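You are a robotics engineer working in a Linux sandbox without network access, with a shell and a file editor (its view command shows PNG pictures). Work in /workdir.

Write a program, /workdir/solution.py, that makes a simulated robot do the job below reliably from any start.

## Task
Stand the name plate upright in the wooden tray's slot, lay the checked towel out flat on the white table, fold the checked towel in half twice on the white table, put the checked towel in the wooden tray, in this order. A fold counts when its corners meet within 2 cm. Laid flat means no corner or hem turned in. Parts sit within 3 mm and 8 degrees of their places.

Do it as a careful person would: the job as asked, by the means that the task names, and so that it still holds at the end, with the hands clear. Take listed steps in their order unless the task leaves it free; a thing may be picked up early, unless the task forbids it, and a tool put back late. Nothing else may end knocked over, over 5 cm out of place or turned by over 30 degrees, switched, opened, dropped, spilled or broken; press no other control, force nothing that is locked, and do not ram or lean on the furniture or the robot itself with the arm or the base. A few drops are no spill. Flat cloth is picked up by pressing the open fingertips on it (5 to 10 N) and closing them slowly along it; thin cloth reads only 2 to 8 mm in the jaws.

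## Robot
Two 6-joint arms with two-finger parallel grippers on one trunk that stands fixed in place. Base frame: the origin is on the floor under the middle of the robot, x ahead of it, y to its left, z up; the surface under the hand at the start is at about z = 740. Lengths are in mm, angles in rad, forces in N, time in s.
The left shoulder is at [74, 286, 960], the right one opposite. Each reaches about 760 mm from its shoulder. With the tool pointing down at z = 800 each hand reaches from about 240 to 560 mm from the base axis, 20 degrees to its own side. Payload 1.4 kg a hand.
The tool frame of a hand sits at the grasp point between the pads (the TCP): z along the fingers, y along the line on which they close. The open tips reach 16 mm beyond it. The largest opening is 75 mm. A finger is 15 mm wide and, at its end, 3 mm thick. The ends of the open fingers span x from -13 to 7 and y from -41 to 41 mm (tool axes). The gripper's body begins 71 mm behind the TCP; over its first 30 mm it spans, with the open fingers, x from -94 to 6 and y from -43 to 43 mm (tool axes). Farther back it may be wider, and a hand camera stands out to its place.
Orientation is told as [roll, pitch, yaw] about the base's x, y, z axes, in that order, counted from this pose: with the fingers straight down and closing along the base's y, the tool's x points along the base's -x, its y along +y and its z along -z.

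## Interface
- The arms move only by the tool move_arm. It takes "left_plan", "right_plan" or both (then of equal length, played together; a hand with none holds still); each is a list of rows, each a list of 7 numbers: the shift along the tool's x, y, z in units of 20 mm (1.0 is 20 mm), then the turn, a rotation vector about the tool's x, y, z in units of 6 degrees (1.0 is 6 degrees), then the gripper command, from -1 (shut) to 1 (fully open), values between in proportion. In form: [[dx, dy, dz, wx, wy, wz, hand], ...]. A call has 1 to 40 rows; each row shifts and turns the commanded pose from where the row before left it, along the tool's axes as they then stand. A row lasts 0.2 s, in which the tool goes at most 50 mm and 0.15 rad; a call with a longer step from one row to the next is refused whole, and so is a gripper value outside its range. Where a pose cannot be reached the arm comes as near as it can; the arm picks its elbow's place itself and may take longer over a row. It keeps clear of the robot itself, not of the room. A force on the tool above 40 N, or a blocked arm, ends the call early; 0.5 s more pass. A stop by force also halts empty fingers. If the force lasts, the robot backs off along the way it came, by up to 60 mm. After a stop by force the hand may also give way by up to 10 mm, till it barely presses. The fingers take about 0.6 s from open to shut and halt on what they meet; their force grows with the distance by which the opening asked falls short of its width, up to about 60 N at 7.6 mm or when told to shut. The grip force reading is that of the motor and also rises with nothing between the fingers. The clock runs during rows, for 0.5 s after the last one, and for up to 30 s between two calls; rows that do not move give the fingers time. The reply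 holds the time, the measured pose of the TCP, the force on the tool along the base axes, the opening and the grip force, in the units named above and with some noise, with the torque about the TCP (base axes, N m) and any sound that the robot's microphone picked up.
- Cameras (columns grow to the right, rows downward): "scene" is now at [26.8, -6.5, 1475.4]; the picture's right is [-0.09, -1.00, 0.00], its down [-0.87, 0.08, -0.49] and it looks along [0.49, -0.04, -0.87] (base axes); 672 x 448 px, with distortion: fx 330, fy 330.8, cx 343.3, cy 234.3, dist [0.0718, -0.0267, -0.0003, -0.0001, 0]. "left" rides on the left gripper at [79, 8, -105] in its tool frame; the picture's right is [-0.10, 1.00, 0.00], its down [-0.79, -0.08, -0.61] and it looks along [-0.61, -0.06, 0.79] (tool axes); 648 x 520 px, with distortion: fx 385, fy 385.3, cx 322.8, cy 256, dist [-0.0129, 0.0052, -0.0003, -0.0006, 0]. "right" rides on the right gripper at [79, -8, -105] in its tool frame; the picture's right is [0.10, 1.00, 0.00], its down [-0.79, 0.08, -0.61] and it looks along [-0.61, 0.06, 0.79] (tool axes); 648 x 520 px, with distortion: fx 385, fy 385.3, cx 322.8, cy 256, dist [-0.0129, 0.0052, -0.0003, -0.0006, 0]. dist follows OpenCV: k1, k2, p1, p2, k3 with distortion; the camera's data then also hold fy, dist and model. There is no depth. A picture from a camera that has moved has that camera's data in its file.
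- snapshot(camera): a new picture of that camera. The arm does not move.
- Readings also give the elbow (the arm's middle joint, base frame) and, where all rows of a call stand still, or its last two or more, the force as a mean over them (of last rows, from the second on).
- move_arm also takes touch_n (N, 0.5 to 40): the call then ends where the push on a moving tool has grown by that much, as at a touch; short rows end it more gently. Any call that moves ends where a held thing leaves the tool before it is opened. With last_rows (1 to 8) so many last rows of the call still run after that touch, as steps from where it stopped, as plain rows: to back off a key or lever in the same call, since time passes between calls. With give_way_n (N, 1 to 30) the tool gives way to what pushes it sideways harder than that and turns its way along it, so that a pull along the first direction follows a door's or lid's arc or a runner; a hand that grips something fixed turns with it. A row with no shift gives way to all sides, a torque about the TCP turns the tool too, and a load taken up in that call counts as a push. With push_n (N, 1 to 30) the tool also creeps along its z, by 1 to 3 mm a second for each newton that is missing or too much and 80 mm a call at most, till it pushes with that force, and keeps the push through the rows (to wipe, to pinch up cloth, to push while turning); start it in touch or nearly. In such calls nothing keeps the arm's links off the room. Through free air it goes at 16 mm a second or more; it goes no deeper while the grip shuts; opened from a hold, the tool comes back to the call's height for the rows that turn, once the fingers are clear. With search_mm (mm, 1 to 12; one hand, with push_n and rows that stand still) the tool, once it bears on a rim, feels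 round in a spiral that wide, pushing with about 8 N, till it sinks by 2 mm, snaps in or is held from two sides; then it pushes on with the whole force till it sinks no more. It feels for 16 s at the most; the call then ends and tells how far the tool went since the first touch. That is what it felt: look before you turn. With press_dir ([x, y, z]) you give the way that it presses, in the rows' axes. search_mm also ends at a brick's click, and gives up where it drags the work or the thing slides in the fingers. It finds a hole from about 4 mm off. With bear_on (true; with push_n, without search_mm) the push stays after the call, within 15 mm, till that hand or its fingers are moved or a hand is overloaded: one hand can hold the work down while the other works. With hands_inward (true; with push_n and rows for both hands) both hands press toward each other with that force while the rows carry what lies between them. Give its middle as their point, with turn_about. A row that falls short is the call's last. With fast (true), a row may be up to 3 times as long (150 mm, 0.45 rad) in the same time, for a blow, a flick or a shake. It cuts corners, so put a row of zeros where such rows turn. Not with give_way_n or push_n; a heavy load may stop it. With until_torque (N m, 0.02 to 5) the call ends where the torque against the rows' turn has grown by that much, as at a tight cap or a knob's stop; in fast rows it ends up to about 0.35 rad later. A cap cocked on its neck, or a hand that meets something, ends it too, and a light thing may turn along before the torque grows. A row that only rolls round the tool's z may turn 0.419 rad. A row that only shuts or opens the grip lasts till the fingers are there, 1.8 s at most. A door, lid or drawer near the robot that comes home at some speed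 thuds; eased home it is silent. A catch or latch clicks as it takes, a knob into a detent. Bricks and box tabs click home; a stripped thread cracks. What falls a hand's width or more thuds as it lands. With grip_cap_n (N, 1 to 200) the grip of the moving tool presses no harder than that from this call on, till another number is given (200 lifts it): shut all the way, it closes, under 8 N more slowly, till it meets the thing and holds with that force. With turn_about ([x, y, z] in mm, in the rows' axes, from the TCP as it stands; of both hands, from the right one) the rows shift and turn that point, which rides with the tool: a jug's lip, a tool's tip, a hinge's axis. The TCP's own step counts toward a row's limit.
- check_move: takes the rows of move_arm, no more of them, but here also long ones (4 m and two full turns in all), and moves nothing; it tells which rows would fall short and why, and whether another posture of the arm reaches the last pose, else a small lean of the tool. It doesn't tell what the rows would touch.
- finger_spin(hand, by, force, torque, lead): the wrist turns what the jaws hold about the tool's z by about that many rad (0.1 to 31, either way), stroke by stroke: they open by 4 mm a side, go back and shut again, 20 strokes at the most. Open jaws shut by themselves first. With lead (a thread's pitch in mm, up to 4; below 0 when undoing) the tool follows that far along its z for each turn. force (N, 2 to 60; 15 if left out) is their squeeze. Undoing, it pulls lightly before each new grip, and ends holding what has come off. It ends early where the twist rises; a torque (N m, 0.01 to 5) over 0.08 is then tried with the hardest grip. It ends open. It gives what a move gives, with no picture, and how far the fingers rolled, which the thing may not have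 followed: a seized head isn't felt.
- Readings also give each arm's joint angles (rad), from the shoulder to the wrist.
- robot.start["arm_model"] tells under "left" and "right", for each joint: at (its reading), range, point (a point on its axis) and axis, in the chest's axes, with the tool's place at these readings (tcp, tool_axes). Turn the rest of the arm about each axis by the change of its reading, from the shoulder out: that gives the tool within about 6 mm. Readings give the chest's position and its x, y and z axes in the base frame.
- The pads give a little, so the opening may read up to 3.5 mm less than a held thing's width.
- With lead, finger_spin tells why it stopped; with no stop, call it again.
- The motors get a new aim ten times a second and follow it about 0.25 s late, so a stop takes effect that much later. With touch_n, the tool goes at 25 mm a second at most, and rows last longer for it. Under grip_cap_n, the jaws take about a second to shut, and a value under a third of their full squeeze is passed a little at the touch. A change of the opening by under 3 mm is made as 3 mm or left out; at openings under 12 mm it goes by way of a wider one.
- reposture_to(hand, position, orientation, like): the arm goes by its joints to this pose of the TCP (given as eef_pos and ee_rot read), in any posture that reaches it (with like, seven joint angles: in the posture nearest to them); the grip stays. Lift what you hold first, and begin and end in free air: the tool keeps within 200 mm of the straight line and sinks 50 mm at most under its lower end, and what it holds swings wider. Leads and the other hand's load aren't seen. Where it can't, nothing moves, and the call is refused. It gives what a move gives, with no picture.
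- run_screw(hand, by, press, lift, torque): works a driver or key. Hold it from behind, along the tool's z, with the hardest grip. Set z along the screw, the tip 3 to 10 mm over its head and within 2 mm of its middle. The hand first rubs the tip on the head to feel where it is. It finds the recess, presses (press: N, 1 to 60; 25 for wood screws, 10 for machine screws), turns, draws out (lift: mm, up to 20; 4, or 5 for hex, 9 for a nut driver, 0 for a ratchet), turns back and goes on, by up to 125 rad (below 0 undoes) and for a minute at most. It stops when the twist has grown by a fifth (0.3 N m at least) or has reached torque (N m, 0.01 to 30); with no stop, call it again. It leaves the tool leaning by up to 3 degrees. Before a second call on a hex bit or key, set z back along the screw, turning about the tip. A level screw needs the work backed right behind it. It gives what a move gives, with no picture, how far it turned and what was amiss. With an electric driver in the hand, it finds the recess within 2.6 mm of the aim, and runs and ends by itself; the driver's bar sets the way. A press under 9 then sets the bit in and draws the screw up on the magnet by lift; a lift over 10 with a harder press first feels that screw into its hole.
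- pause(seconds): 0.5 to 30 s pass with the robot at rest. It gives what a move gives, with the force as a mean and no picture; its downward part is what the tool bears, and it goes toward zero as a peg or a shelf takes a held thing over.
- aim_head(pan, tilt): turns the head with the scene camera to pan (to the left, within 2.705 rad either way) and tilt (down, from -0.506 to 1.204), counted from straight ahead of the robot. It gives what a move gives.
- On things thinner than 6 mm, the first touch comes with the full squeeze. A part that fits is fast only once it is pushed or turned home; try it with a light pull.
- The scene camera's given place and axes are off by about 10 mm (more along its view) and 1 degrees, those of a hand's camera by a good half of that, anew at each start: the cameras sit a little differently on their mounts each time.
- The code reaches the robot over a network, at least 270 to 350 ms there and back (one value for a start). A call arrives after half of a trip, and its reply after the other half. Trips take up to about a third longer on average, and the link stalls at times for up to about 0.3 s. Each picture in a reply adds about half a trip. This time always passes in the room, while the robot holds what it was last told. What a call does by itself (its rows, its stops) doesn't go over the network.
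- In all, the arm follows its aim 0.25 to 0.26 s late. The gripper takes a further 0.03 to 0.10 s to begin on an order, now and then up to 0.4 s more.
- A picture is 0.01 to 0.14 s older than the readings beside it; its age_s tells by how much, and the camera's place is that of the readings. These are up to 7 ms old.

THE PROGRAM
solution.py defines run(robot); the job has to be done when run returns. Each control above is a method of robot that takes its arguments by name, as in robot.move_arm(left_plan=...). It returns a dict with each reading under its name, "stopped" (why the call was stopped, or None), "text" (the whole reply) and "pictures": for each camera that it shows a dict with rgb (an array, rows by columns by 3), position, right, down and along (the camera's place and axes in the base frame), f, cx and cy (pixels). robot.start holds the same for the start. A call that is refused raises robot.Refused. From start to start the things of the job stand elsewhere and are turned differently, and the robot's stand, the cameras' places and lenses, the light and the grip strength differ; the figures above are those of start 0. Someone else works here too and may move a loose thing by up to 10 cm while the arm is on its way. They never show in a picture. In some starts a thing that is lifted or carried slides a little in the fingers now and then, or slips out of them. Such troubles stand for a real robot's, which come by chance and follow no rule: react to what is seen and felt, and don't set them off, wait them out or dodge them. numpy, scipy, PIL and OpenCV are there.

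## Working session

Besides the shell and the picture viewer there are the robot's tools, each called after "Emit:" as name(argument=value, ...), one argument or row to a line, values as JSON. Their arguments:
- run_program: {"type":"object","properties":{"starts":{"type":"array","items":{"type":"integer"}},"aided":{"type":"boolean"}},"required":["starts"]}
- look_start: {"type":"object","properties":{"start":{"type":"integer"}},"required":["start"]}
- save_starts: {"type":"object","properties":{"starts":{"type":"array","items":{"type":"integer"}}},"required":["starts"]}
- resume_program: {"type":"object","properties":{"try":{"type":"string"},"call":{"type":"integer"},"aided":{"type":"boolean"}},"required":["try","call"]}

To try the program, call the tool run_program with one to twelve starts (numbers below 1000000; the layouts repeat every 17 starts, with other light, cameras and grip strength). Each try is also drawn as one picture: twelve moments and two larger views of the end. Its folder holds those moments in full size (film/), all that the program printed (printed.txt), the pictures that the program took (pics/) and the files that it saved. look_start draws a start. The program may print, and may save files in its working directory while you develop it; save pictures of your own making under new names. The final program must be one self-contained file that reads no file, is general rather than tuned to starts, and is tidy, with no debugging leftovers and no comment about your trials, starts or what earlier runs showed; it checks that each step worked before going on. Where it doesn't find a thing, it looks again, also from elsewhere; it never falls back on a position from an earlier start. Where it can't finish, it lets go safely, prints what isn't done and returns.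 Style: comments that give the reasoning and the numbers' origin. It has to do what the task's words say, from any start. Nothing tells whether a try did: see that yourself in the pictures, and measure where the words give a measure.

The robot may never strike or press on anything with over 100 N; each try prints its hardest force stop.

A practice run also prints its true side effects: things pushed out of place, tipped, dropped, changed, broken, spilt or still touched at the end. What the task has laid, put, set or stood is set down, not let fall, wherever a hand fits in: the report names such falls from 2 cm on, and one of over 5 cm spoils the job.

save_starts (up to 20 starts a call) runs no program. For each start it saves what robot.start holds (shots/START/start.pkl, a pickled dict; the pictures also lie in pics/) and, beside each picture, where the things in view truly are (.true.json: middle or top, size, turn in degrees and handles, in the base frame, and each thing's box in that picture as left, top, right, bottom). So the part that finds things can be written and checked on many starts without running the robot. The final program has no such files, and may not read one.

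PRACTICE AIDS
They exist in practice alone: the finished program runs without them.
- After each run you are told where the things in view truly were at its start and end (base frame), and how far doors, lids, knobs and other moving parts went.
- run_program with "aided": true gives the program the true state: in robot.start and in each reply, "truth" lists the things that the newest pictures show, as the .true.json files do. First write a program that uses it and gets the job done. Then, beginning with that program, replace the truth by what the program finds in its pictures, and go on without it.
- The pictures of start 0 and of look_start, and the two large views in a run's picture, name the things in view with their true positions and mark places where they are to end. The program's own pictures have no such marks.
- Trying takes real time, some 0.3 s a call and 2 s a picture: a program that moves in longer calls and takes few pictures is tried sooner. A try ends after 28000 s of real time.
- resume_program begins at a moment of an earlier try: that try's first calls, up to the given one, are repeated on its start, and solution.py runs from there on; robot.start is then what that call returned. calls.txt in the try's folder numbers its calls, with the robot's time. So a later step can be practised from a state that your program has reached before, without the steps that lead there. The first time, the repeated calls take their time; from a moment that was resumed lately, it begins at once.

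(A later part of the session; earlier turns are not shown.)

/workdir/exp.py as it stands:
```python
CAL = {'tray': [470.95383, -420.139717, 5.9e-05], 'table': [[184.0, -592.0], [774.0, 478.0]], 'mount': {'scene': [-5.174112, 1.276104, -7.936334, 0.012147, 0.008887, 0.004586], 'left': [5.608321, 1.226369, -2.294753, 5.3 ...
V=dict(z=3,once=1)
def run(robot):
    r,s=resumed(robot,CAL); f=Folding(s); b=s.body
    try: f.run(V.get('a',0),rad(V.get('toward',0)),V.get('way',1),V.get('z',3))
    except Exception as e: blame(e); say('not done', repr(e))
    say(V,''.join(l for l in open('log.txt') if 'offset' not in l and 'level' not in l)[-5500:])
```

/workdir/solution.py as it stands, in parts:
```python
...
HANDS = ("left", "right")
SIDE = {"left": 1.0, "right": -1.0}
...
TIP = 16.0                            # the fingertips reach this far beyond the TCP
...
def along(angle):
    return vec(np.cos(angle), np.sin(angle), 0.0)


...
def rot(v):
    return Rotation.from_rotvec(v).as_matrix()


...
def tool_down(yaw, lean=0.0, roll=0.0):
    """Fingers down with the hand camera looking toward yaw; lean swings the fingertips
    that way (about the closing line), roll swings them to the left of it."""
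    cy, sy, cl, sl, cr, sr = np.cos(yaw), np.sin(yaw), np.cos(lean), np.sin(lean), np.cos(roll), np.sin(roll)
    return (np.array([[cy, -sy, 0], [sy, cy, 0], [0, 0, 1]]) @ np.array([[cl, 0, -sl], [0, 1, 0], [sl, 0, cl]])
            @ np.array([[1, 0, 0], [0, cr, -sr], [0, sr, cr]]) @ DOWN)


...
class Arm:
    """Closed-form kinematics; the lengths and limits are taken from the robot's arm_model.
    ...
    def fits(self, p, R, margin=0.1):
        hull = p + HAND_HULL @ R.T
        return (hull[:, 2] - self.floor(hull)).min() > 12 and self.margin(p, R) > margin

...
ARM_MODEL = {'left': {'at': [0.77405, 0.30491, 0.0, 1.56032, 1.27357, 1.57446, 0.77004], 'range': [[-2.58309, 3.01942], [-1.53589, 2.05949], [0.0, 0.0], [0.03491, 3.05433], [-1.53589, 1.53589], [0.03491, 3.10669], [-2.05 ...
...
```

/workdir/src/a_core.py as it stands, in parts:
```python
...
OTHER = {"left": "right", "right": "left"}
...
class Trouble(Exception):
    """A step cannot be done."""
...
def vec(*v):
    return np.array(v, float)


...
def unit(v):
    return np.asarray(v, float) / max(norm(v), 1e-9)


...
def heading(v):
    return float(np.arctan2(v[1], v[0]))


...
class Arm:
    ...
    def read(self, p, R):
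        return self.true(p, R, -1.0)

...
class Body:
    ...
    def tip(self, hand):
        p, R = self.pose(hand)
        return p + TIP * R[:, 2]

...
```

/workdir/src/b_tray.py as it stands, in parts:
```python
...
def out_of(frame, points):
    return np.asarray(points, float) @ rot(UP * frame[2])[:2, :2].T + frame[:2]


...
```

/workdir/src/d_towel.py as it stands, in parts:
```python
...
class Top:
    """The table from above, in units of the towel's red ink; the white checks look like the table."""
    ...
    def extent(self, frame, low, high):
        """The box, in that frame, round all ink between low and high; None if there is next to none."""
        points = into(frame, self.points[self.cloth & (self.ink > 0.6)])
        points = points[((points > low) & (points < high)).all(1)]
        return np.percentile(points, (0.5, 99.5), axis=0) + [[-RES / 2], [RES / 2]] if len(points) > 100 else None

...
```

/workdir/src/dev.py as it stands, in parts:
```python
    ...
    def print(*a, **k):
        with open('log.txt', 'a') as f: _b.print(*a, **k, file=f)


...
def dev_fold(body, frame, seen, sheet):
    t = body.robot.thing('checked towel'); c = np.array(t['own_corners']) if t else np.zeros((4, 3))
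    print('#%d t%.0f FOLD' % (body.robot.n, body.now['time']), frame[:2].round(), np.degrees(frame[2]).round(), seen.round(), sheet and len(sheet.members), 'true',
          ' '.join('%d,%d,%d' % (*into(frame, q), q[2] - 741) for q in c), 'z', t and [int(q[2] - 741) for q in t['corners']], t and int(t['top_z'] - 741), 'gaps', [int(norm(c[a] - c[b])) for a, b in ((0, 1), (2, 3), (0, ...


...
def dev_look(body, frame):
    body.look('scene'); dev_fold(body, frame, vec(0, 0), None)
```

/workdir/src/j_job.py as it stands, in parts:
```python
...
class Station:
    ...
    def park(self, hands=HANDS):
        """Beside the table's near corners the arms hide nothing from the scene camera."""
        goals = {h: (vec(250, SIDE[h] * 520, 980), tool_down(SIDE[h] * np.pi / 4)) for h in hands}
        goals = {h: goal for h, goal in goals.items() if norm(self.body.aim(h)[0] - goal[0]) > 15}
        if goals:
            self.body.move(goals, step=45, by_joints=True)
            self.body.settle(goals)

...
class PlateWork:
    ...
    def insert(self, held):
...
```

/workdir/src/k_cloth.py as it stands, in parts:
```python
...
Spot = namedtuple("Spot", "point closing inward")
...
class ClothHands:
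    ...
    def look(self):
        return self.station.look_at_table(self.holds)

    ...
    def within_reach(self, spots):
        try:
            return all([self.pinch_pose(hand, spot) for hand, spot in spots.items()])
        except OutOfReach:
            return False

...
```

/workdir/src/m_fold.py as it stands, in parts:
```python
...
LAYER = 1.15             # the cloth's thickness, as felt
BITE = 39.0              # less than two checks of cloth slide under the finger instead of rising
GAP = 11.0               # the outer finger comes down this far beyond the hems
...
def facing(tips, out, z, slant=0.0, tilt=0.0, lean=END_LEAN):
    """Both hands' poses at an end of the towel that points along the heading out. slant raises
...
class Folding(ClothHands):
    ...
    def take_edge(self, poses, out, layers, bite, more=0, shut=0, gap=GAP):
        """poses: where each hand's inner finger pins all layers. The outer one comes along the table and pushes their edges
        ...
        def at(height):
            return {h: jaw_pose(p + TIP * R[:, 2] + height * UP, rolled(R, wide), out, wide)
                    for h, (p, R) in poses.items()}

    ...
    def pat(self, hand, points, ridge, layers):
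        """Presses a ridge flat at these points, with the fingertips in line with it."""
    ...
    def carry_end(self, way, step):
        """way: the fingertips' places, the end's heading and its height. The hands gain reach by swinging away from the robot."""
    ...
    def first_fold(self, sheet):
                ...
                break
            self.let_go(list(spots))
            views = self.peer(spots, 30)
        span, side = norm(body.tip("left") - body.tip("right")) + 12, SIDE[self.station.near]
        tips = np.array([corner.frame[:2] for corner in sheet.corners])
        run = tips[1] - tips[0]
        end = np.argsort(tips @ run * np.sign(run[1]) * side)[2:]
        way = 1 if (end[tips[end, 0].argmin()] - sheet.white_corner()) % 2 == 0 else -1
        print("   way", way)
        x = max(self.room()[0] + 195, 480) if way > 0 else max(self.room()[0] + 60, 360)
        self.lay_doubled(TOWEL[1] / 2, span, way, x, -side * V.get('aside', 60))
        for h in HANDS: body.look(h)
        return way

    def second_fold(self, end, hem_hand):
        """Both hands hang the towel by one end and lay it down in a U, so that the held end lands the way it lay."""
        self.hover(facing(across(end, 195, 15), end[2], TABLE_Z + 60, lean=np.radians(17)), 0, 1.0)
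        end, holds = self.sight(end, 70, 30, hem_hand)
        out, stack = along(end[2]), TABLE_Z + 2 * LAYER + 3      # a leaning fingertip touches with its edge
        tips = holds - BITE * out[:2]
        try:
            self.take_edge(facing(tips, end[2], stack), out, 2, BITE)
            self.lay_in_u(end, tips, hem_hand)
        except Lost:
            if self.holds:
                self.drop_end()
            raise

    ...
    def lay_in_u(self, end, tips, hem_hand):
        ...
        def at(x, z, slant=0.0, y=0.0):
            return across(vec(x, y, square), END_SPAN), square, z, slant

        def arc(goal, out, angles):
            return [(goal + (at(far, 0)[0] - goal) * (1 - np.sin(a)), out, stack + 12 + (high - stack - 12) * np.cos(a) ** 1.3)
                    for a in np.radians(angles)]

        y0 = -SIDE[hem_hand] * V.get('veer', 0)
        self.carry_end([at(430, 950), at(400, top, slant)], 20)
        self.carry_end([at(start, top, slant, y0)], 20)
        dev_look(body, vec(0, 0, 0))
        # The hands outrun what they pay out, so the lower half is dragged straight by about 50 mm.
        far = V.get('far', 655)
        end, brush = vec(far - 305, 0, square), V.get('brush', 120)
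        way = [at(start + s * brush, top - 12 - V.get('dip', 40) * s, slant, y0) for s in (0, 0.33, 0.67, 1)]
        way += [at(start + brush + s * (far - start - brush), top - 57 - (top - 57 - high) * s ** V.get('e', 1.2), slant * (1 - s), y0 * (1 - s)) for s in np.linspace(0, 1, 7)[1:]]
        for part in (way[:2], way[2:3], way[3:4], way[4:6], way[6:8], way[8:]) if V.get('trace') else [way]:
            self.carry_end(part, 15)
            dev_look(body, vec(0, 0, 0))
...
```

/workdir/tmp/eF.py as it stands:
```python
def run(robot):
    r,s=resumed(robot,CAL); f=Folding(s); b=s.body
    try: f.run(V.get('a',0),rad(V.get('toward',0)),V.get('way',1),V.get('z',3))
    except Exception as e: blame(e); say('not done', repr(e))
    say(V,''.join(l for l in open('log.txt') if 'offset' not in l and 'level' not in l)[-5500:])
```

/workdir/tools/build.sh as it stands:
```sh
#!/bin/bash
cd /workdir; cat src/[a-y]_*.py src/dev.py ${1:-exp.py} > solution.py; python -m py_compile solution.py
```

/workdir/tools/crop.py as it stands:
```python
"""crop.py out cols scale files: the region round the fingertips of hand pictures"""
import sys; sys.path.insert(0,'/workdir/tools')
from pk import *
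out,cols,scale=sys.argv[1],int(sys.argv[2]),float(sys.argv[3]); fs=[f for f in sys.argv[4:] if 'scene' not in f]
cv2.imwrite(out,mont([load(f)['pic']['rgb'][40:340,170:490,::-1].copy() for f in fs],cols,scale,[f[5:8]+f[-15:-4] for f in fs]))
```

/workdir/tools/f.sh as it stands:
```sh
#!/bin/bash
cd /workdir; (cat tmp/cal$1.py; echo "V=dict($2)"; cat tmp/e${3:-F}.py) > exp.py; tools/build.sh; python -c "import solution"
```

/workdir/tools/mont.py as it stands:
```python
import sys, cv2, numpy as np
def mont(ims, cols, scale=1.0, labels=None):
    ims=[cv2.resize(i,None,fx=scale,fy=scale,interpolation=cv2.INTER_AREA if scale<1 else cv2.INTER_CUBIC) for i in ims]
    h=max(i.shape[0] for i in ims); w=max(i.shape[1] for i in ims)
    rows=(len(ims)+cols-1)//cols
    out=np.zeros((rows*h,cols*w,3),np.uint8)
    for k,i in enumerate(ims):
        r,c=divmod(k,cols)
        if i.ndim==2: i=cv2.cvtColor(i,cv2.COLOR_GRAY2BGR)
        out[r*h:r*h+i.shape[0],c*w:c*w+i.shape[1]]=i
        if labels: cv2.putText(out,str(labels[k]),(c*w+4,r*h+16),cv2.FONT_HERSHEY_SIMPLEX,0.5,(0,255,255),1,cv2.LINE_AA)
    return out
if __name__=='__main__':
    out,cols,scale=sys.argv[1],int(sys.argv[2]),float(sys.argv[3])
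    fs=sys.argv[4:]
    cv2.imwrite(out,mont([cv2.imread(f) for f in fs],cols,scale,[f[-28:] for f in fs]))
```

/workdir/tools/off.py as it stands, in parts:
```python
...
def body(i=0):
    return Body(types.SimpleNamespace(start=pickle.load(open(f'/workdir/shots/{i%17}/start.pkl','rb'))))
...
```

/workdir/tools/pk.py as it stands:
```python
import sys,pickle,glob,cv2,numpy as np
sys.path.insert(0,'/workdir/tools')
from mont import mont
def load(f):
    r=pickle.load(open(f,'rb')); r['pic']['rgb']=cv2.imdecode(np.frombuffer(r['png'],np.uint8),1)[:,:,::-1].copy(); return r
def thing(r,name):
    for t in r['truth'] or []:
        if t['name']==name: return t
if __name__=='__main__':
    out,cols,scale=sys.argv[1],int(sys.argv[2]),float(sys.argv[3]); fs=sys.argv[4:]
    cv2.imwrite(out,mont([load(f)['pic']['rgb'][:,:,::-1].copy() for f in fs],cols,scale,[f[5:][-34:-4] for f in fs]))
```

Emit:
resume_program(
  try="057_start5",
  call=123,
  aided=true,
)

```text
start 5: the program ran to its end; ended at 456 s after 80 calls; force stops 0; side effects: none; picture: runs/128_start5/film.png
truly, at the start (base frame, mm): name plate middle [238.0, -357.0, 768.0], turned -58.0 degrees; checked towel middle [447.0, 238.0, 759.0], its own corners [[408.0, 245.0, 741.0], [339.0, 164.0, 770.0], [445.0, 144.0, 741.0], [608.0, 287.0, 741.0]], 30% lying open; white table top [480.0, -55.0, 740.0], turned -90.0 degrees; linen tray top [470.0, -420.0, 746.0], turned -90.0 degrees; wooden tray middle [461.0, -420.0, 755.0], turned -90.0 degrees
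truly, at the end (base frame, mm): name plate middle [238.0, -357.0, 768.0], turned -58.0 degrees; checked towel middle [470.0, -166.0, 745.0], its own corners [[369.0, -96.0, 741.0], [368.0, -89.0, 742.0], [387.0, -60.0, 741.0], [371.0, -93.0, 741.0]], 28% lying open; white table top [480.0, -55.0, 740.0], turned -90.0 degrees; linen tray top [470.0, -420.0, 746.0], turned -90.0 degrees; wooden tray middle [461.0, -420.0, 755.0], turned -90.0 degrees
.3]
   miss [ 2.  -1.9  0. ] [ 5.8 -1.3  0. ]
   miss [ 1.2 -0.3  0. ] [1.5 0.  0. ]
#23 l 418,187 y-90 w2.0 c3 d142 r-0.2 M0.05 z1 F5
#23 r 419,-186 y90 w2.3 c0 d138 r0.8 M-0.03 z1 F5
   flanks [0.2 2.7]
   flanks [-2.   1.2]
   errors {'left': np.float64(1.461376358922937), 'right': np.float64(-0.40494406697830176)}
   way 1
  span 389 lag 4
   topple [(array([480.2, 250.6, 802.5]), np.float64(0.0)), (array([ 482.8, -132.3,  803.2]), np.float64(0.0))]
#35 t342 FOLD [456.  76.] -90.0 [434. 167.] 44 true 222,-77,0 221,-84,1 -216,-86,3 -210,-80,0 z [11, 3, 1, 15] 15 gaps [7, 9, 433, 438, 439, 432]
#41 t361 FOLD [521. 159.] -141.0 [437. 161.] 44 true 226,-77,0 224,-83,1 -207,-85,3 -202,-80,0 z [3, 1, 15, 10] 15 gaps [6, 7, 429, 432, 434, 427]
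   end [  3.9 -10.5] [ -6.5 145.1] [ 1.1 -3.1] [294.  83.] [388.2 -27.6]
   end [0.6 0.6] [ -4.5 144.9] [1.8 0.2] [293.7  81.8] [388.2 -28.2]
#44 t367 FOLD [341.  27.] -141.0 [ -5. 145.] None true 3,-67,0 2,-73,1 -430,-75,3 -425,-70,0 z [3, 1, 15, 10] 15 gaps [6, 7, 429, 432, 434, 427]
   miss [-5.1  3.2 -0. ] [ 5.4 -0.9  0. ]
   miss [ 0.2  0.2 -0. ] [ 1.8 -0.8  0. ]
#51 edge [('l', 6.2, array([-1.4, -0.8,  0. ])), ('r', 8.6, array([0.8, 2.5, 0.8]))]
   w [5.5, 8.2]
   w [5.5, 8.2]
   w [5.5, 8.2]
#57 t393 FOLD [0. 0.] 0.0 [0. 0.] None true 240,73,420 238,79,425 247,116,21 217,86,13 z [21, 36, 427, 398] 438 gaps [8, 43, 407, 405, 401, 412]
   w [5.1, 8.2]
#59 t402 FOLD [0. 0.] 0.0 [0. 0.] None true 652,72,165 649,79,171 350,117,0 336,83,3 z [0, 6, 163, 157] 184 gaps [9, 36, 355, 346, 347, 355]
   w [5.1, 8.2]
   end [ 20.6 -17.8] [  7.4 132.2] [-1.5 -1.3] [335.2  84.3] [324.5 -47.7]
   end [ 0.9 -0.2] [  6.6 133.6] [0.4 0.7] [333.3  85.3] [324.7 -48.2]
#62 t406 FOLD [329.  19.] -181.0 [  7. 134.] None true -121,-58,96 -121,-64,102 -19,-98,0 -6,-64,3 z [0, 6, 14, 16] 117 gaps [8, 36, 148, 147, 145, 151]
   w [5.1, 8.2]
   laid [array([ 0.7, -0.4,  7. ]), array([ 5.2, -2.1,  1.5])]
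#68 t417 FOLD [329.  19.] -181.0 [0. 0.] None true -3,-65,2 -3,-72,3 -19,-101,0 -3,-68,0 z [0, 21, 11, 2] 27 gaps [7, 36, 3, 33, 39, 5]
#72 t432 FOLD [329.  19.] -181.0 [0. 0.] None true -1,-65,0 0,-72,1 -19,-101,0 -3,-68,0 z [0, 14, 11, 2] 27 gaps [7, 36, 3, 35, 40, 5]
#74 t437 FOLD [441.  20.] -0.0 [223. 184.] 21 true -109,63,0 -111,70,1 -92,99,0 -107,66,0 z [0, 14, 11, 2] 27 gaps [7, 36, 3, 35, 40, 5]
#80 t456 FOLD [ 477. -163.] -1.0 [214. 188.] 21 true -108,65,0 -110,72,1 -91,101,0 -107,68,0 z [0, 14, 11, 1] 27 gaps [7, 36, 3, 34, 40, 5]
```

```bash
cd /workdir && sed -n 160,168p runs/128_start5/calls.txt | cut -c1-120; python - <<'E'
p='src/m_fold.py'; s=open(p).read()
s=s.replace("BITE = 39.0 ","BITE = 39.0 ")
s=s.replace("self.take_edge(facing(tips, end[2], stack), out, 2, BITE)","self.take_edge(facing(tips, end[2], stack), out, 2, BITE, V.get('more2', 0), V.get('shut2', 0))")
s=s.replace('''        self.carry_end([at(start, top, slant, y0)], 20)
''','''        if V.get('slants'):
            for sl in V['slants']:
                self.carry_end([at(400, top + 20, np.radians(sl))], 20); body.robot.pause(seconds=1.5)
                dev_look(body, vec(400, 0, 0))
            raise Trouble('stop')
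        self.carry_end([at(start, top, slant, y0)], 20)
''')
open(p,'w').write(s)
E
sed -i 's/^def run(robot):$/def run(robot):\n    global BITE; BITE=V.get("B",BITE)/' tmp/eF.py; cat tmp/eF.py;  tools/f.sh 57_5 "a=1,toward=-140,z=2,once=1,more2=20,slants=(0,-10,-20,-30,0)"
```

```text
160 350.2 s move_arm
161 354.5 s move_arm
162 356.6 s move_arm
163 361.2 s move_arm
164 361.5 s snapshot
165 367.4 s move_arm
166 367.7 s snapshot
167 368.2 s snapshot
168 370.4 s move_arm
def run(robot):
    global BITE; BITE=V.get("B",BITE)
    r,s=resumed(robot,CAL); f=Folding(s); b=s.body
    try: f.run(V.get('a',0),rad(V.get('toward',0)),V.get('way',1),V.get('z',3))
    except Exception as e: blame(e); say('not done', repr(e))
    say(V,''.join(l for l in open('log.txt') if 'offset' not in l and 'level' not in l)[-5500:])
```

Emit:
resume_program(
  try="128_start5",
  call=163,
  aided=true,
)

```text
start 5: the program ran to its end; ended at 410 s after 28 calls; force stops 2, the hardest at 48 N; side effects: linen towel is still touched; picture: runs/129_start5/film.png
truly, at the start (base frame, mm): name plate middle [238.0, -357.0, 768.0], turned -58.0 degrees; checked towel middle [447.0, 238.0, 759.0], its own corners [[408.0, 245.0, 741.0], [339.0, 164.0, 770.0], [445.0, 144.0, 741.0], [608.0, 287.0, 741.0]], 30% lying open; white table top [480.0, -55.0, 740.0], turned -90.0 degrees; linen tray top [470.0, -420.0, 746.0], turned -90.0 degrees; wooden tray middle [461.0, -420.0, 755.0], turned -90.0 degrees
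truly, at the end (base frame, mm): name plate middle [238.0, -357.0, 768.0], turned -58.0 degrees; checked towel middle [397.0, 3.0, 986.0], its own corners [[400.0, 58.0, 1173.0], [398.0, 68.0, 1177.0], [407.0, 94.0, 773.0], [378.0, 57.0, 767.0]], 5% lying open; linen tray top [470.0, -420.0, 746.0], turned -90.0 degrees
not done Trouble('stop')
{'a': 1, 'toward': -140, 'z': 2, 'once': 1, 'more2': 20, 'slants': (0, -10, -20, -30, 0)} #2 t362 FOLD [521. 159.] -141.0 [438. 161.] 44 true 226,-77,0 225,-83,1 -207,-85,3 -202,-80,0 z [3, 1, 15, 10] 15 gaps [6, 7, 429, 432, 434, 427]
   end [ 4.7 -9.3] [ -6.  146.4] [ 0.8 -2.1] [293.9  82.2] [389.1 -29.1]
   end [0.4 0.6] [ -4.6 146.2] [1.1 0.9] [293.5  81.1] [389.5 -29.3]
#5 t369 FOLD [342.  26.] -141.0 [ -5. 146.] None true 2,-68,0 1,-74,1 -431,-73,3 -426,-69,0 z [3, 1, 15, 10] 15 gaps [6, 7, 429, 432, 434, 427]
#7 STOPPED stopped in row 9 (left hand): the force on the tool passed its limit at 43 N (the readings are from  [array([ 1., -0.,  1.]), array([ 2.,  1., -0.])]
   miss [2.7 0.2 0. ] [-3.8  4.2  0. ]
#8 STOPPED stopped in row 9 (left hand): the force on the tool passed its limit at 48 N (the readings are from  [array([-1.,  0.,  2.]), array([3., 2., 0.])]
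   miss [-4.   0.8  0. ] [ 2.4 -0.2  0. ]
#9 edge [('l', 5.9, array([-3.2, -1.5,  0.2])), ('r', 2.3, array([ 3.3, -1.2,  3.2]))]
   w [5.9, 2.3]
   w [5.5, 2.3]
   w [5.5, 2.3]
#16 t390 FOLD [400.   0.] 0.0 [0. 0.] None true -1,61,434 -2,69,436 7,92,32 -21,61,28 z [32, 28, 441, 31] 458 gaps [8, 41, 406, 404, 403, 408]
   w [5.5, 2.3]
#19 t394 FOLD [400.   0.] 0.0 [0. 0.] None true 1,58,419 -1,67,419 -1,23,20 -29,-5,19 z [408, 430, 142, 42] 462 gaps [9, 39, 406, 401, 400, 407]
   w [5.5, 2.3]
#22 t398 FOLD [400.   0.] 0.0 [0. 0.] None true 3,56,409 1,64,408 -24,-28,24 -35,-65,25 z [399, 417, 40, 54] 470 gaps [8, 38, 404, 395, 394, 405]
   w [5.5, 2.3]
#25 t402 FOLD [400.   0.] 0.0 [0. 0.] None true 2,51,399 0,60,397 -39,-65,37 -14,-99,39 z [389, 111, 39, 69] 480 gaps [9, 42, 390, 383, 382, 391]
   w [5.5, 2.3]
#28 t407 FOLD [400.   0.] 0.0 [0. 0.] None true 0,58,432 -2,68,436 5,94,32 -21,57,26 z [32, 26, 416, 32] 457 gaps [10, 45, 406, 404, 401, 410]
Trouble run:1952 second_fold:2137 lay_in_u:2172 stop
```

```bash
cd /workdir && ls runs/129_start5 runs/129_start5/film; python - <<'E'
import sys; sys.path.insert(0,'tools')
from pk import *
ims=[]
for n in (16,19,22,25):
    r=load('runs/129_start5/s%03d_scene.pkl'%n); im=r['pic']['rgb'][:,:,::-1]
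    t=thing(r,'checked towel'); print(n,t['corners'],t.get('size'),t.get('middle'))
    ims.append(im[130:448,150:500].copy())
cv2.imwrite('tmp/a.png',mont(ims,2,2.0))
E
```

```text
runs/129_start5:
cal.pkl
calls.txt
film
film.png
log.txt
pics
printed.txt
s002_scene.pkl
s004_left.pkl
s005_right.pkl
s011_left.pkl
s012_right.pkl
s016_scene.pkl
s019_scene.pkl
s022_scene.pkl
s025_scene.pkl
s028_scene.pkl
solution.py

runs/129_start5/film:
00_280s.png
01_295s.png
02_312s.png
03_333s.png
04_354s.png
05_363s.png
06_392s.png
07_397s.png
08_401s.png
09_405s.png
10_410s.png
11_410s.png
16 [[407.0, 92.0, 773.0], [379.0, 61.0, 769.0], [385.0, -73.0, 1182.0], [437.0, -56.0, 772.0]] None None
19 [[408.0, 69.0, 1149.0], [391.0, 68.0, 1171.0], [403.0, -84.0, 883.0], [458.0, -62.0, 783.0]] None None
22 [[412.0, 65.0, 1140.0], [390.0, 66.0, 1158.0], [415.0, -99.0, 781.0], [468.0, -84.0, 795.0]] None None
25 [[411.0, 60.0, 1130.0], [344.0, -48.0, 852.0], [386.0, -99.0, 780.0], [476.0, -69.0, 810.0]] None None
```

View /workdir/tmp/a.png

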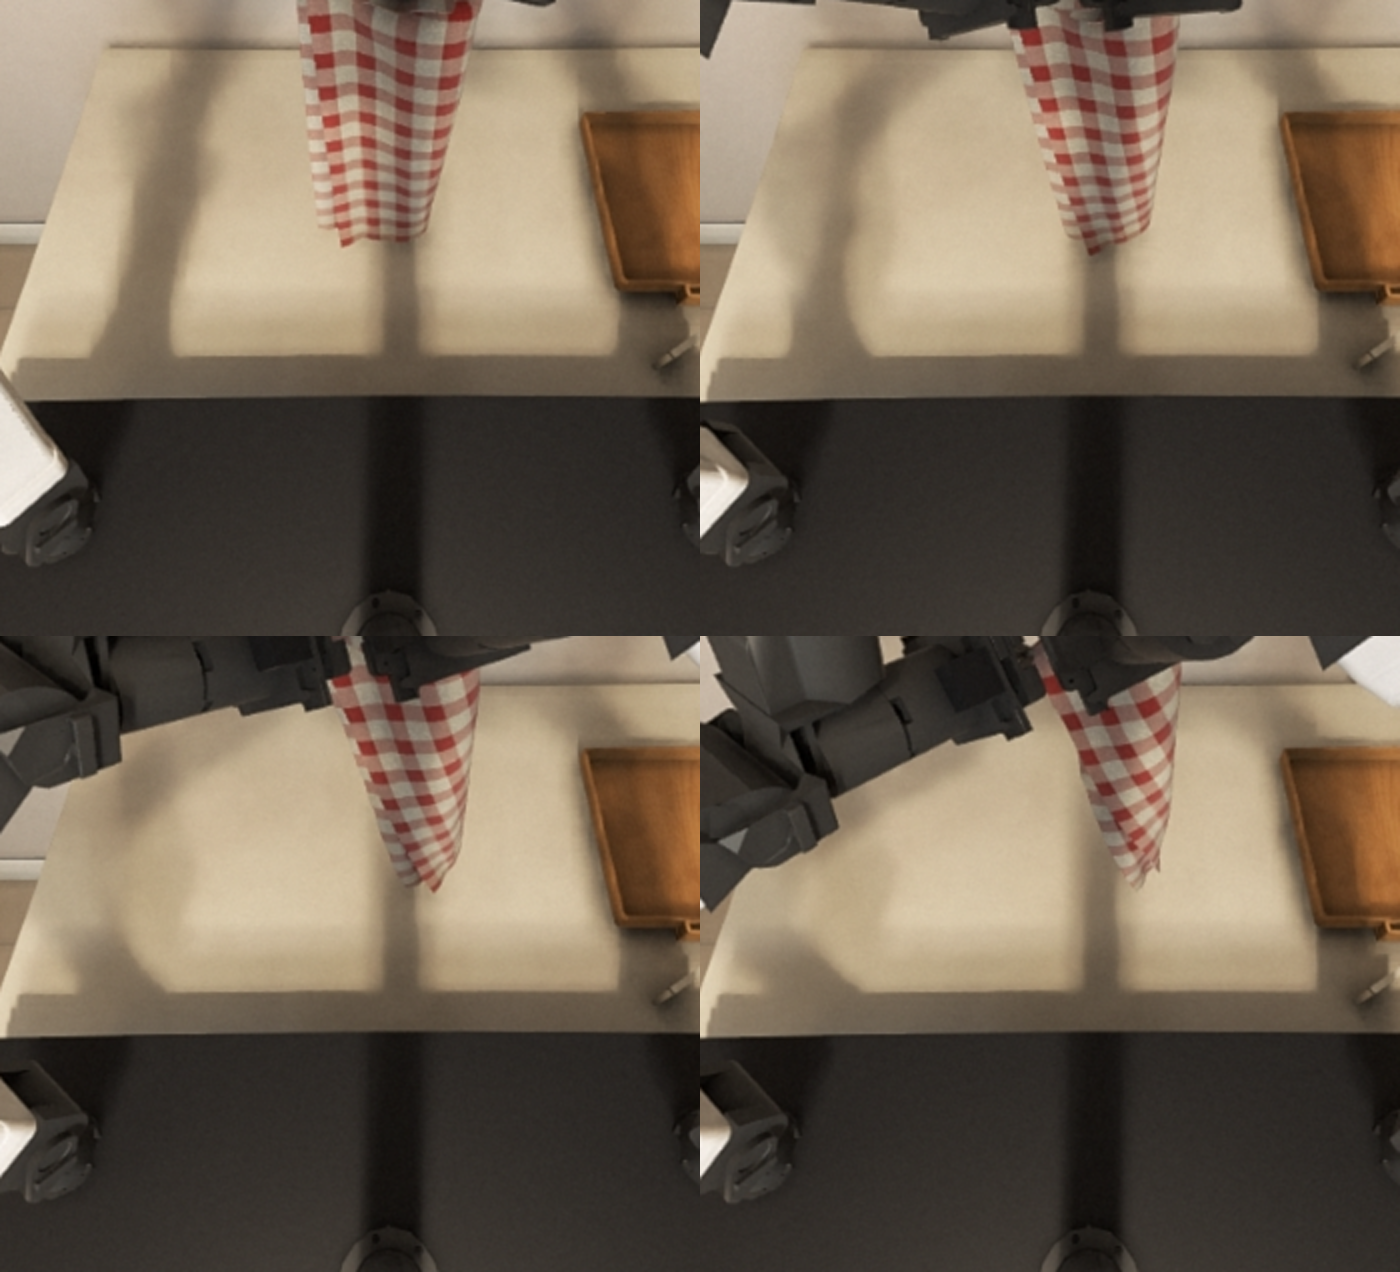

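View /workdir/runs/129_start5/film.png

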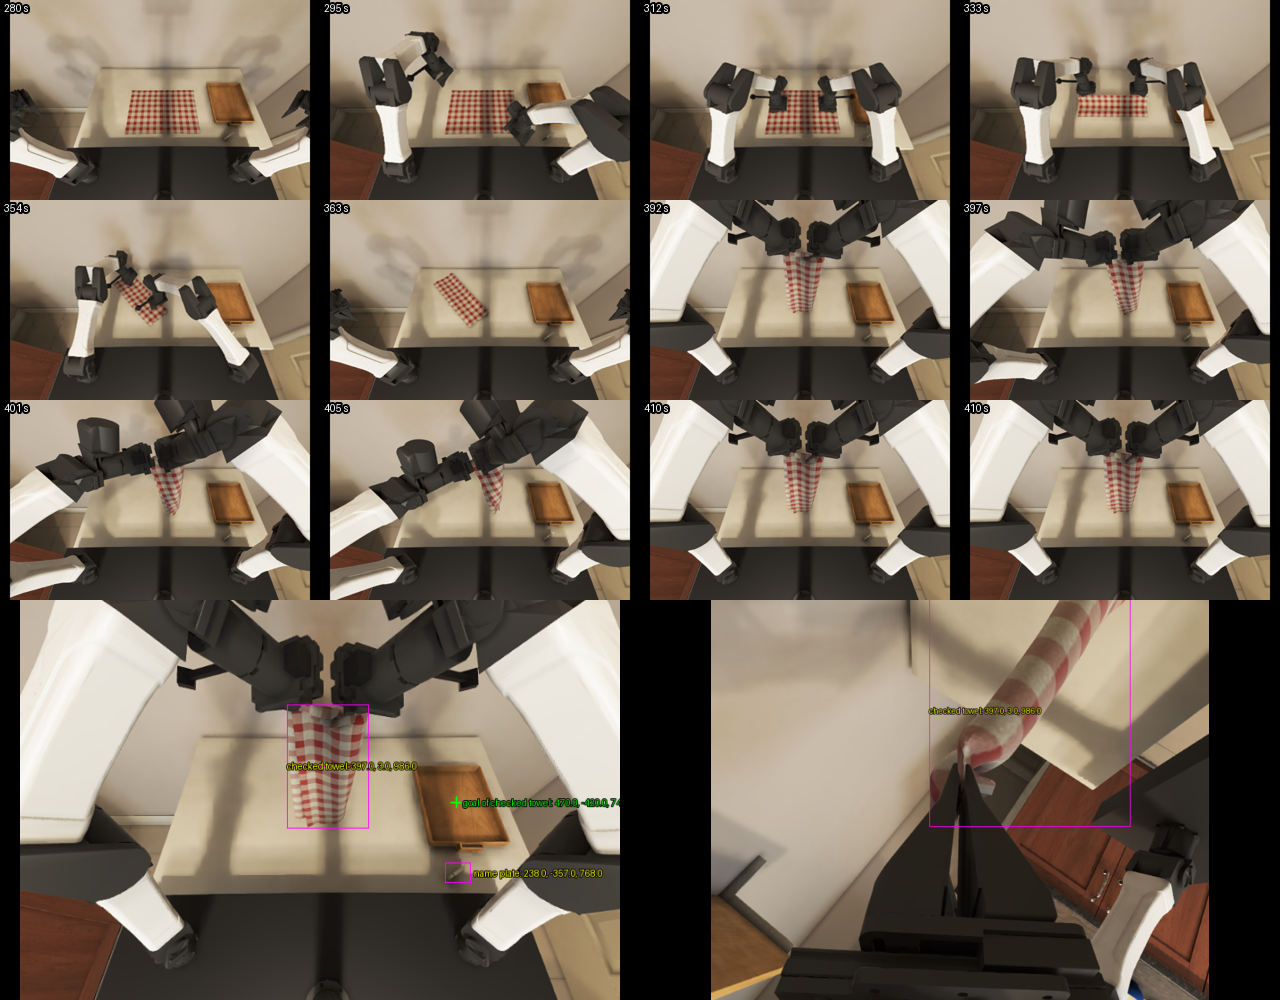

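```bash
cd /workdir; awk '/def crease/,/^$/' runs/121_start5/solution.py; cat > tmp/a.py <<'E'
import sys; sys.path.insert(0,'/workdir')
from solution import *
arm={h:Arm(ARM_MODEL[h],vec(0,0,960)) for h in HANDS}
for h,y in (('left',250),('left',190),('right',-130),('right',-190)):
    for x in (400,440,480,520):
        best=None
        for t in range(0,-90,-5):
            R=rot(np.radians(t)*along(-np.pi/2))@tool_down(-SIDE[h]*np.pi/2)
            p=vec(x,y,765)-TIP*R[:,2]
            if arm[h].fits(p,R,0.12): best=t
        print(h,y,x,best,end=' | ')
    print()
E
python tmp/a.py
```

```text
    def crease(self, out):
        """A fold that isn't pressed opens while it hangs, and its upper layer then lands 10 mm short."""
        body, ends, hand = self.body, {}, OTHER[self.station.near]
        dev_fold(body, vec(0, 0, 0), vec(0, 0), None)
        for h in HANDS:
            frame = np.r_[body.tip(h)[:2], heading(out)]
            box = Top(body.look(h), self.station.table, self.station.tray).extent(frame, (-110, -35), (30, 35))
            if box is None:
                return
            ends[h] = out_of(frame, (box[1, 0] - 13, 0))
        dev_fold(body, vec(0, 0, 0), np.r_[ends['left'], ends['right']], None)
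        self.station.park([self.station.near])
        run = unit(ends[self.station.near] - ends[hand])
        spots = [Spot(ends[hand] + (k * 72 - 8) * run, heading(run), 0.0) for k in range(6)]
        self.pat(hand, [spot.point for spot in spots if self.within_reach({hand: spot})], heading(run), 2)

left 250 400 -30 | left 250 440 -20 | left 250 480 -15 | left 250 520 -10 | 
left 190 400 -25 | left 190 440 -20 | left 190 480 -15 | left 190 520 -5 | 
right -130 400 -25 | right -130 440 -15 | right -130 480 -10 | right -130 520 0 | 
right -190 400 -25 | right -190 440 -20 | right -190 480 -15 | right -190 520 -5 | 
```

```bash
cd /workdir && python - <<'E'
p='src/m_fold.py'; s=open(p).read()
s=s.replace('''        print("   way", way)
''','''        way = V.get('w', way)
        print("   way", way)
''')
s=s.replace('''        for h in HANDS: body.look(h)
        return way
''','''        if V.get('iron'): self.crease(vec(way, 0, 0))
        return way

    def crease(self, out):
        """A fold that isn't pressed opens while it hangs, and its upper layer then lands 10 mm short."""
        body, ends, hand = self.body, {}, OTHER[self.station.near]
        for h in HANDS:
            frame = np.r_[body.tip(h)[:2], heading(out)]
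            box = Top(body.look(h), self.station.table, self.station.tray).extent(frame, (-130, -35), (30, 35))
            if box is None:
                return
            ends[h] = out_of(frame, (box[1, 0] - V['iron'], 0))
        dev_fold(body, vec(0, 0, 0), np.r_[ends['left'], ends['right']], None)
        self.station.park([self.station.near])
        run = unit(ends[self.station.near] - ends[hand])
        spots = [Spot(ends[hand] + (k * 72 - 8) * run, heading(run), 0.0) for k in range(6)]
        self.pat(hand, [spot.point for spot in spots if self.within_reach({hand: spot})], heading(run), 2)
''')
open(p,'w').write(s)
E
tools/f.sh 57_5 "z=3,once=1,w=-1,iron=11"
```

```text
(no output)
```

Emit:
resume_program(
  try="057_start5",
  call=123,
  aided=true,
)

```text
start 5: the program ran to its end; ended at 523 s after 108 calls; force stops 0; side effects: none; picture: runs/130_start5/film.png
truly, at the start (base frame, mm): name plate middle [238.0, -357.0, 768.0], turned -58.0 degrees; checked towel middle [447.0, 238.0, 759.0], its own corners [[408.0, 245.0, 741.0], [339.0, 164.0, 770.0], [445.0, 144.0, 741.0], [608.0, 287.0, 741.0]], 30% lying open; white table top [480.0, -55.0, 740.0], turned -90.0 degrees; linen tray top [470.0, -420.0, 746.0], turned -90.0 degrees; wooden tray middle [461.0, -420.0, 755.0], turned -90.0 degrees
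truly, at the end (base frame, mm): name plate middle [238.0, -357.0, 768.0], turned -58.0 degrees; checked towel middle [448.0, 27.0, 745.0], its own corners [[414.0, -68.0, 750.0], [345.0, -65.0, 745.0], [330.0, -77.0, 742.0], [403.0, 99.0, 741.0]], 35% lying open; white table top [480.0, -55.0, 740.0], turned -90.0 degrees; linen tray top [470.0, -420.0, 746.0], turned -90.0 degrees; wooden tray middle [461.0, -420.0, 755.0], turned -90.0 degrees
128 r0.5 M-0.02 z1 F5
   flanks [ -3.2 -13.3]
   errors {'right': np.float64(-8.26420176910496)}
   flanks [2.4 6.4]
   miss [ 8.2 -1.9  0. ]
   miss [-0.6 -0.2  0. ]
#51 r 430,-153 y90 w2.7 c0 d118 r0.5 M0.07 z2 F6
   flanks [-3.2 14. ]
   errors {'right': np.float64(5.366595246146236)}
   way -1
  span 351 lag 7
   slip [(array([362.8, 227.1, 749.4]), np.float64(50.0)), (array([ 366.2, -109.3,  749.9]), np.float64(50.0))]
#61 t391 FOLD [0. 0.] 0.0 [ 364.  234.  362. -118.] None true 500,-122,1 498,-178,1 497,257,0 501,245,3 z [0, 13, 4, 1] 26 gaps [56, 13, 367, 435, 379, 423]
#68 t426 FOLD [427.  41.] -92.0 [433. 163.] 40 true 159,78,1 215,79,1 -218,61,0 -206,65,3 z [0, 12, 4, 1] 27 gaps [56, 13, 366, 434, 378, 422]
#74 t445 FOLD [517. 156.] -142.0 [438. 160.] 38 true 156,79,1 218,78,1 -216,61,0 -203,65,2 z [11, 3, 1, 0] 18 gaps [61, 13, 361, 434, 373, 422]
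   end [ 2.5 15.5] [  6.5 151.6] [16.6  3.1] [301.   61.6] [409.3 -44.8]
   end [-0.   2.1] [  8.9 151.2] [ 7.6 -4.5] [302.1  59.5] [411.4 -45.4]
#77 t451 FOLD [357.   7.] -130.0 [  9. 151.] None true -47,72,1 12,59,1 -416,128,0 -403,130,2 z [11, 3, 1, 0] 18 gaps [61, 13, 361, 434, 373, 422]
   miss [-4.6  3.  -0. ] [ 6.1 -1.4  0. ]
   miss [ 2.3 -1.5 -0. ] [-0.2 -1.1  0. ]
#85 edge [('l', 2.3, array([ 1.6, -4.8, -0.5])), ('r', 2.0, array([-1.4,  0.9,  1. ]))]
   w [2.3, 2.0]
   w [2.3, 2.0]
   w [2.3, 2.0]
#91 t479 FOLD [0. 0.] 0.0 [0. 0.] None true 241,-52,362 233,-50,423 226,-73,23 282,85,0 z [15, 23, 23, 331] 434 gaps [61, 169, 389, 400, 339, 446]
   w [2.3, 2.0]
#93 t488 FOLD [0. 0.] 0.0 [0. 0.] None true 663,-68,126 644,-55,172 345,-81,1 404,99,0 z [143, 0, 1, 126] 183 gaps [51, 189, 332, 345, 341, 333]
   w [2.3, 2.0]
   end [ 8.1 -0.7] [  2.8 160.5] [0.6 0.8] [342.3  80.9] [341.5 -79.7]
   end [0.1 0.1] [  3.  160.7] [ 0.5 -0.2] [342.   80.9] [341.5 -79.8]
#96 t492 FOLD [342.   1.] -179.0 [  3. 161.] None true -132,65,58 -109,60,105 1,80,1 -63,-97,0 z [14, 0, 1, 0] 117 gaps [52, 189, 186, 152, 145, 194]
   w [2.3, 2.0]
   laid [array([ 1.9, -3.1,  4.8]), array([ 5.6, -0.3,  1. ])]
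#102 t502 FOLD [342.   1.] -179.0 [0. 0.] None true -71,69,9 -3,66,5 12,78,1 -61,-97,0 z [0, 1, 0, 12] 28 gaps [68, 190, 167, 19, 83, 174]
#106 t518 FOLD [342.   1.] -179.0 [0. 0.] None true -71,69,9 -2,65,4 12,77,1 -62,-97,0 z [0, 1, 0, 12] 28 gaps [69, 190, 167, 19, 84, 174]
#108 t523 FOLD [443.  28.] 115.0 [273. 261.] 17 true -74,66,9 -42,127,4 -47,146,1 81,5,0 z [0, 1, 0, 12] 28 gaps [69, 190, 167, 19, 84, 174]
```

```bash
cd /workdir && grep -v "offset" runs/130*/log.txt | cut -c1-200 | head -60; python tools/crop.py tmp/a.png 4 1.2 $(ls runs/130_start5/s0{1[5-9],[2-5]?}_right.pkl)
```

```text
#2 t282 open 1.0(0,0,2,2) [88] 0.07 0.07 0.20 0.20 faults 0 slack 3
   nick 1 0.74 0.87
   nick 3 0.71 1.03
   flanks [-1.7  3.1]
   flanks [-3.7  2.4]
   miss [ 2.1 -2.1  0. ] [ 6.  -1.5  0. ]
   miss [ 1.3 -0.8  0. ] [ 0.5 -0.5  0. ]
   level l 0.13
   level r -0.12
   level l 0.01
   level r -0.15
   level r -0.00
#23 l 418,187 y-90 w2.0 c3 d141 r-0.5 M0.01 z1 F7
#23 r 419,-186 y90 w2.3 c0 d122 r1.0 M0.00 z1 F6
   flanks [0.6 0.4]
   flanks [ -2.6 -13.1]
   errors {'left': np.float64(0.4947670100455663), 'right': np.float64(-7.83495533781087)}
   flanks [1.6 6.6]
   miss [ 6.  -2.3  0. ]
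   miss [1.6 0.2 0. ]
   level r -0.10
   level r -0.11
   level r -0.02
#37 r 424,-170 y90 w2.3 c0 d128 r0.5 M-0.02 z1 F5
   flanks [ -3.2 -13.3]
   errors {'right': np.float64(-8.26420176910496)}
   flanks [2.4 6.4]
   miss [ 8.2 -1.9  0. ]
   miss [-0.6 -0.2  0. ]
   level r -0.12
   level r -0.10
   level r 0.09
#51 r 430,-153 y90 w2.7 c0 d118 r0.5 M0.07 z2 F6
   flanks [-3.2 14. ]
   errors {'right': np.float64(5.366595246146236)}
   way -1
  span 351 lag 7
   slip [(array([362.8, 227.1, 749.4]), np.float64(50.0)), (array([ 366.2, -109.3,  749.9]), np.float64(50.0))]
#61 t391 FOLD [0. 0.] 0.0 [ 364.  234.  362. -118.] None true 500,-122,1 498,-178,1 497,257,0 501,245,3 z [0, 13, 4, 1] 26 gaps [56, 13, 367, 435, 379, 423]
#68 t426 FOLD [427.  41.] -92.0 [433. 163.] 40 true 159,78,1 215,79,1 -218,61,0 -206,65,3 z [0, 12, 4, 1] 27 gaps [56, 13, 366, 434, 378, 422]
#74 t445 FOLD [517. 156.] -142.0 [438. 160.] 38 true 156,79,1 218,78,1 -216,61,0 -203,65,2 z [11, 3, 1, 0] 18 gaps [61, 13, 361, 434, 373, 422]
   end [ 2.5 15.5] [  6.5 151.6] [16.6  3.1] [301.   61.6] [409.3 -44.8]
   end [-0.   2.1] [  8.9 151.2] [ 7.6 -4.5] [302.1  59.5] [411.4 -45.4]
#77 t451 FOLD [357.   7.] -130.0 [  9. 151.] None true -47,72,1 12,59,1 -416,128,0 -403,130,2 z [11, 3, 1, 0] 18 gaps [61, 13, 361, 434, 373, 422]
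   miss [-4.6  3.  -0. ] [ 6.1 -1.4  0. ]
   miss [ 2.3 -1.5 -0. ] [-0.2 -1.1  0. ]
   level l -0.07
   level r -0.21
   level r -0.12
   level r -0.16
   level r 0.08
#85 edge [('l', 2.3, array([ 1.6, -4.8, -0.5])), ('r', 2.0, array([-1.4,  0.9,  1. ]))]
   w [2.3, 2.0]
   w [2.3, 2.0]
   w [2.3, 2.0]
#91 t479 FOLD [0. 0.] 0.0 [0. 0.] None true 241,-52,362 233,-50,423 226,-73,23 282,85,0 z [15, 23, 23, 331] 434 gaps [61, 169, 389, 400, 339, 446]
   w [2.3, 2.0]
#93 t488 FOLD [0. 0.] 0.0 [0. 0.] None true 663,-68,126 644,-55,172 345,-81,1 404,99,0 z [143, 0, 1, 126] 183 gaps [51, 189, 332, 345, 341, 333]
   w [2.3, 2.0]
   end [ 8.1 -0.7] [  2.8 160.5] [0.6 0.8] [342.3  80.9] [341.5 -79.7]
```

View /workdir/tmp/a.png

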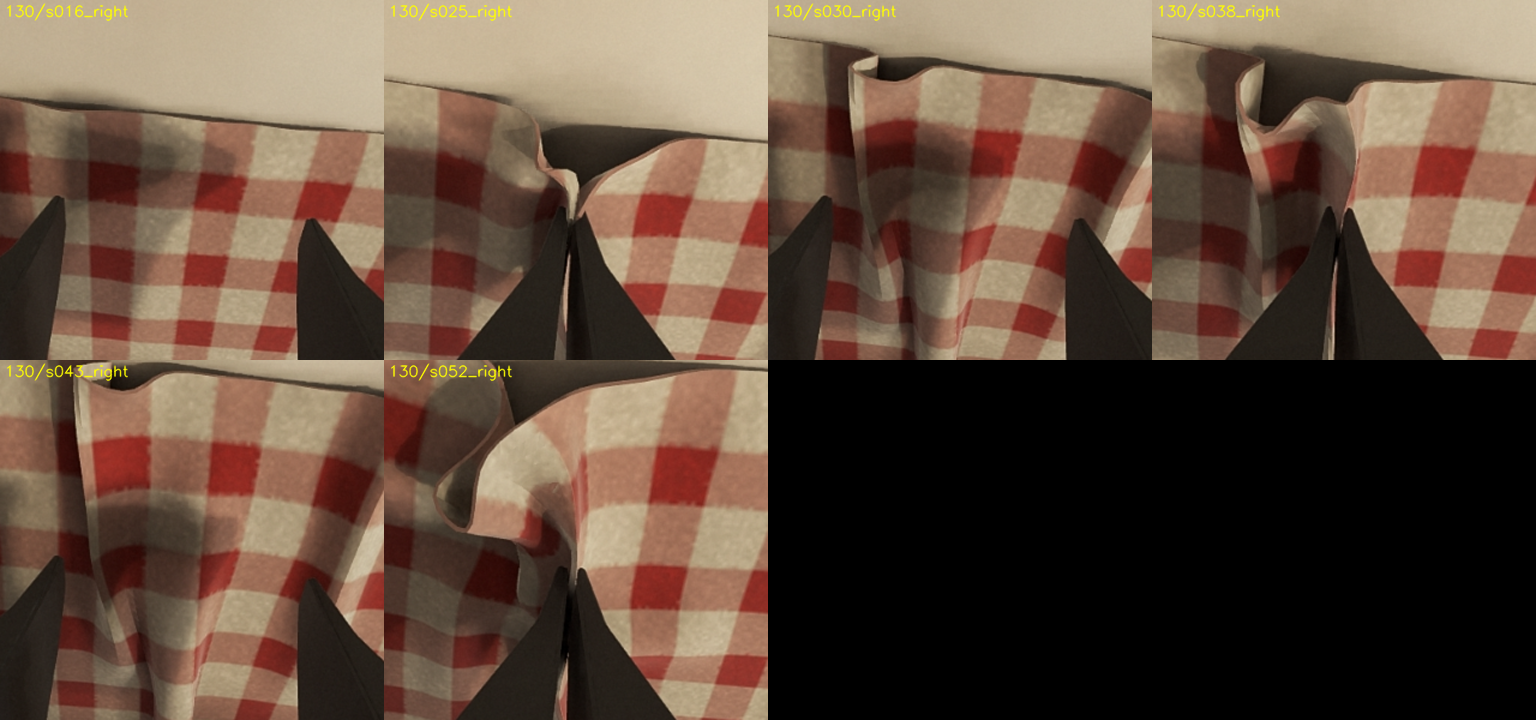

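```bash
cd /workdir; tools/f.sh 57_5 "z=3,once=1,w=-1,iron=11,even=99,inset1=66"
```

```text
(no output)
```

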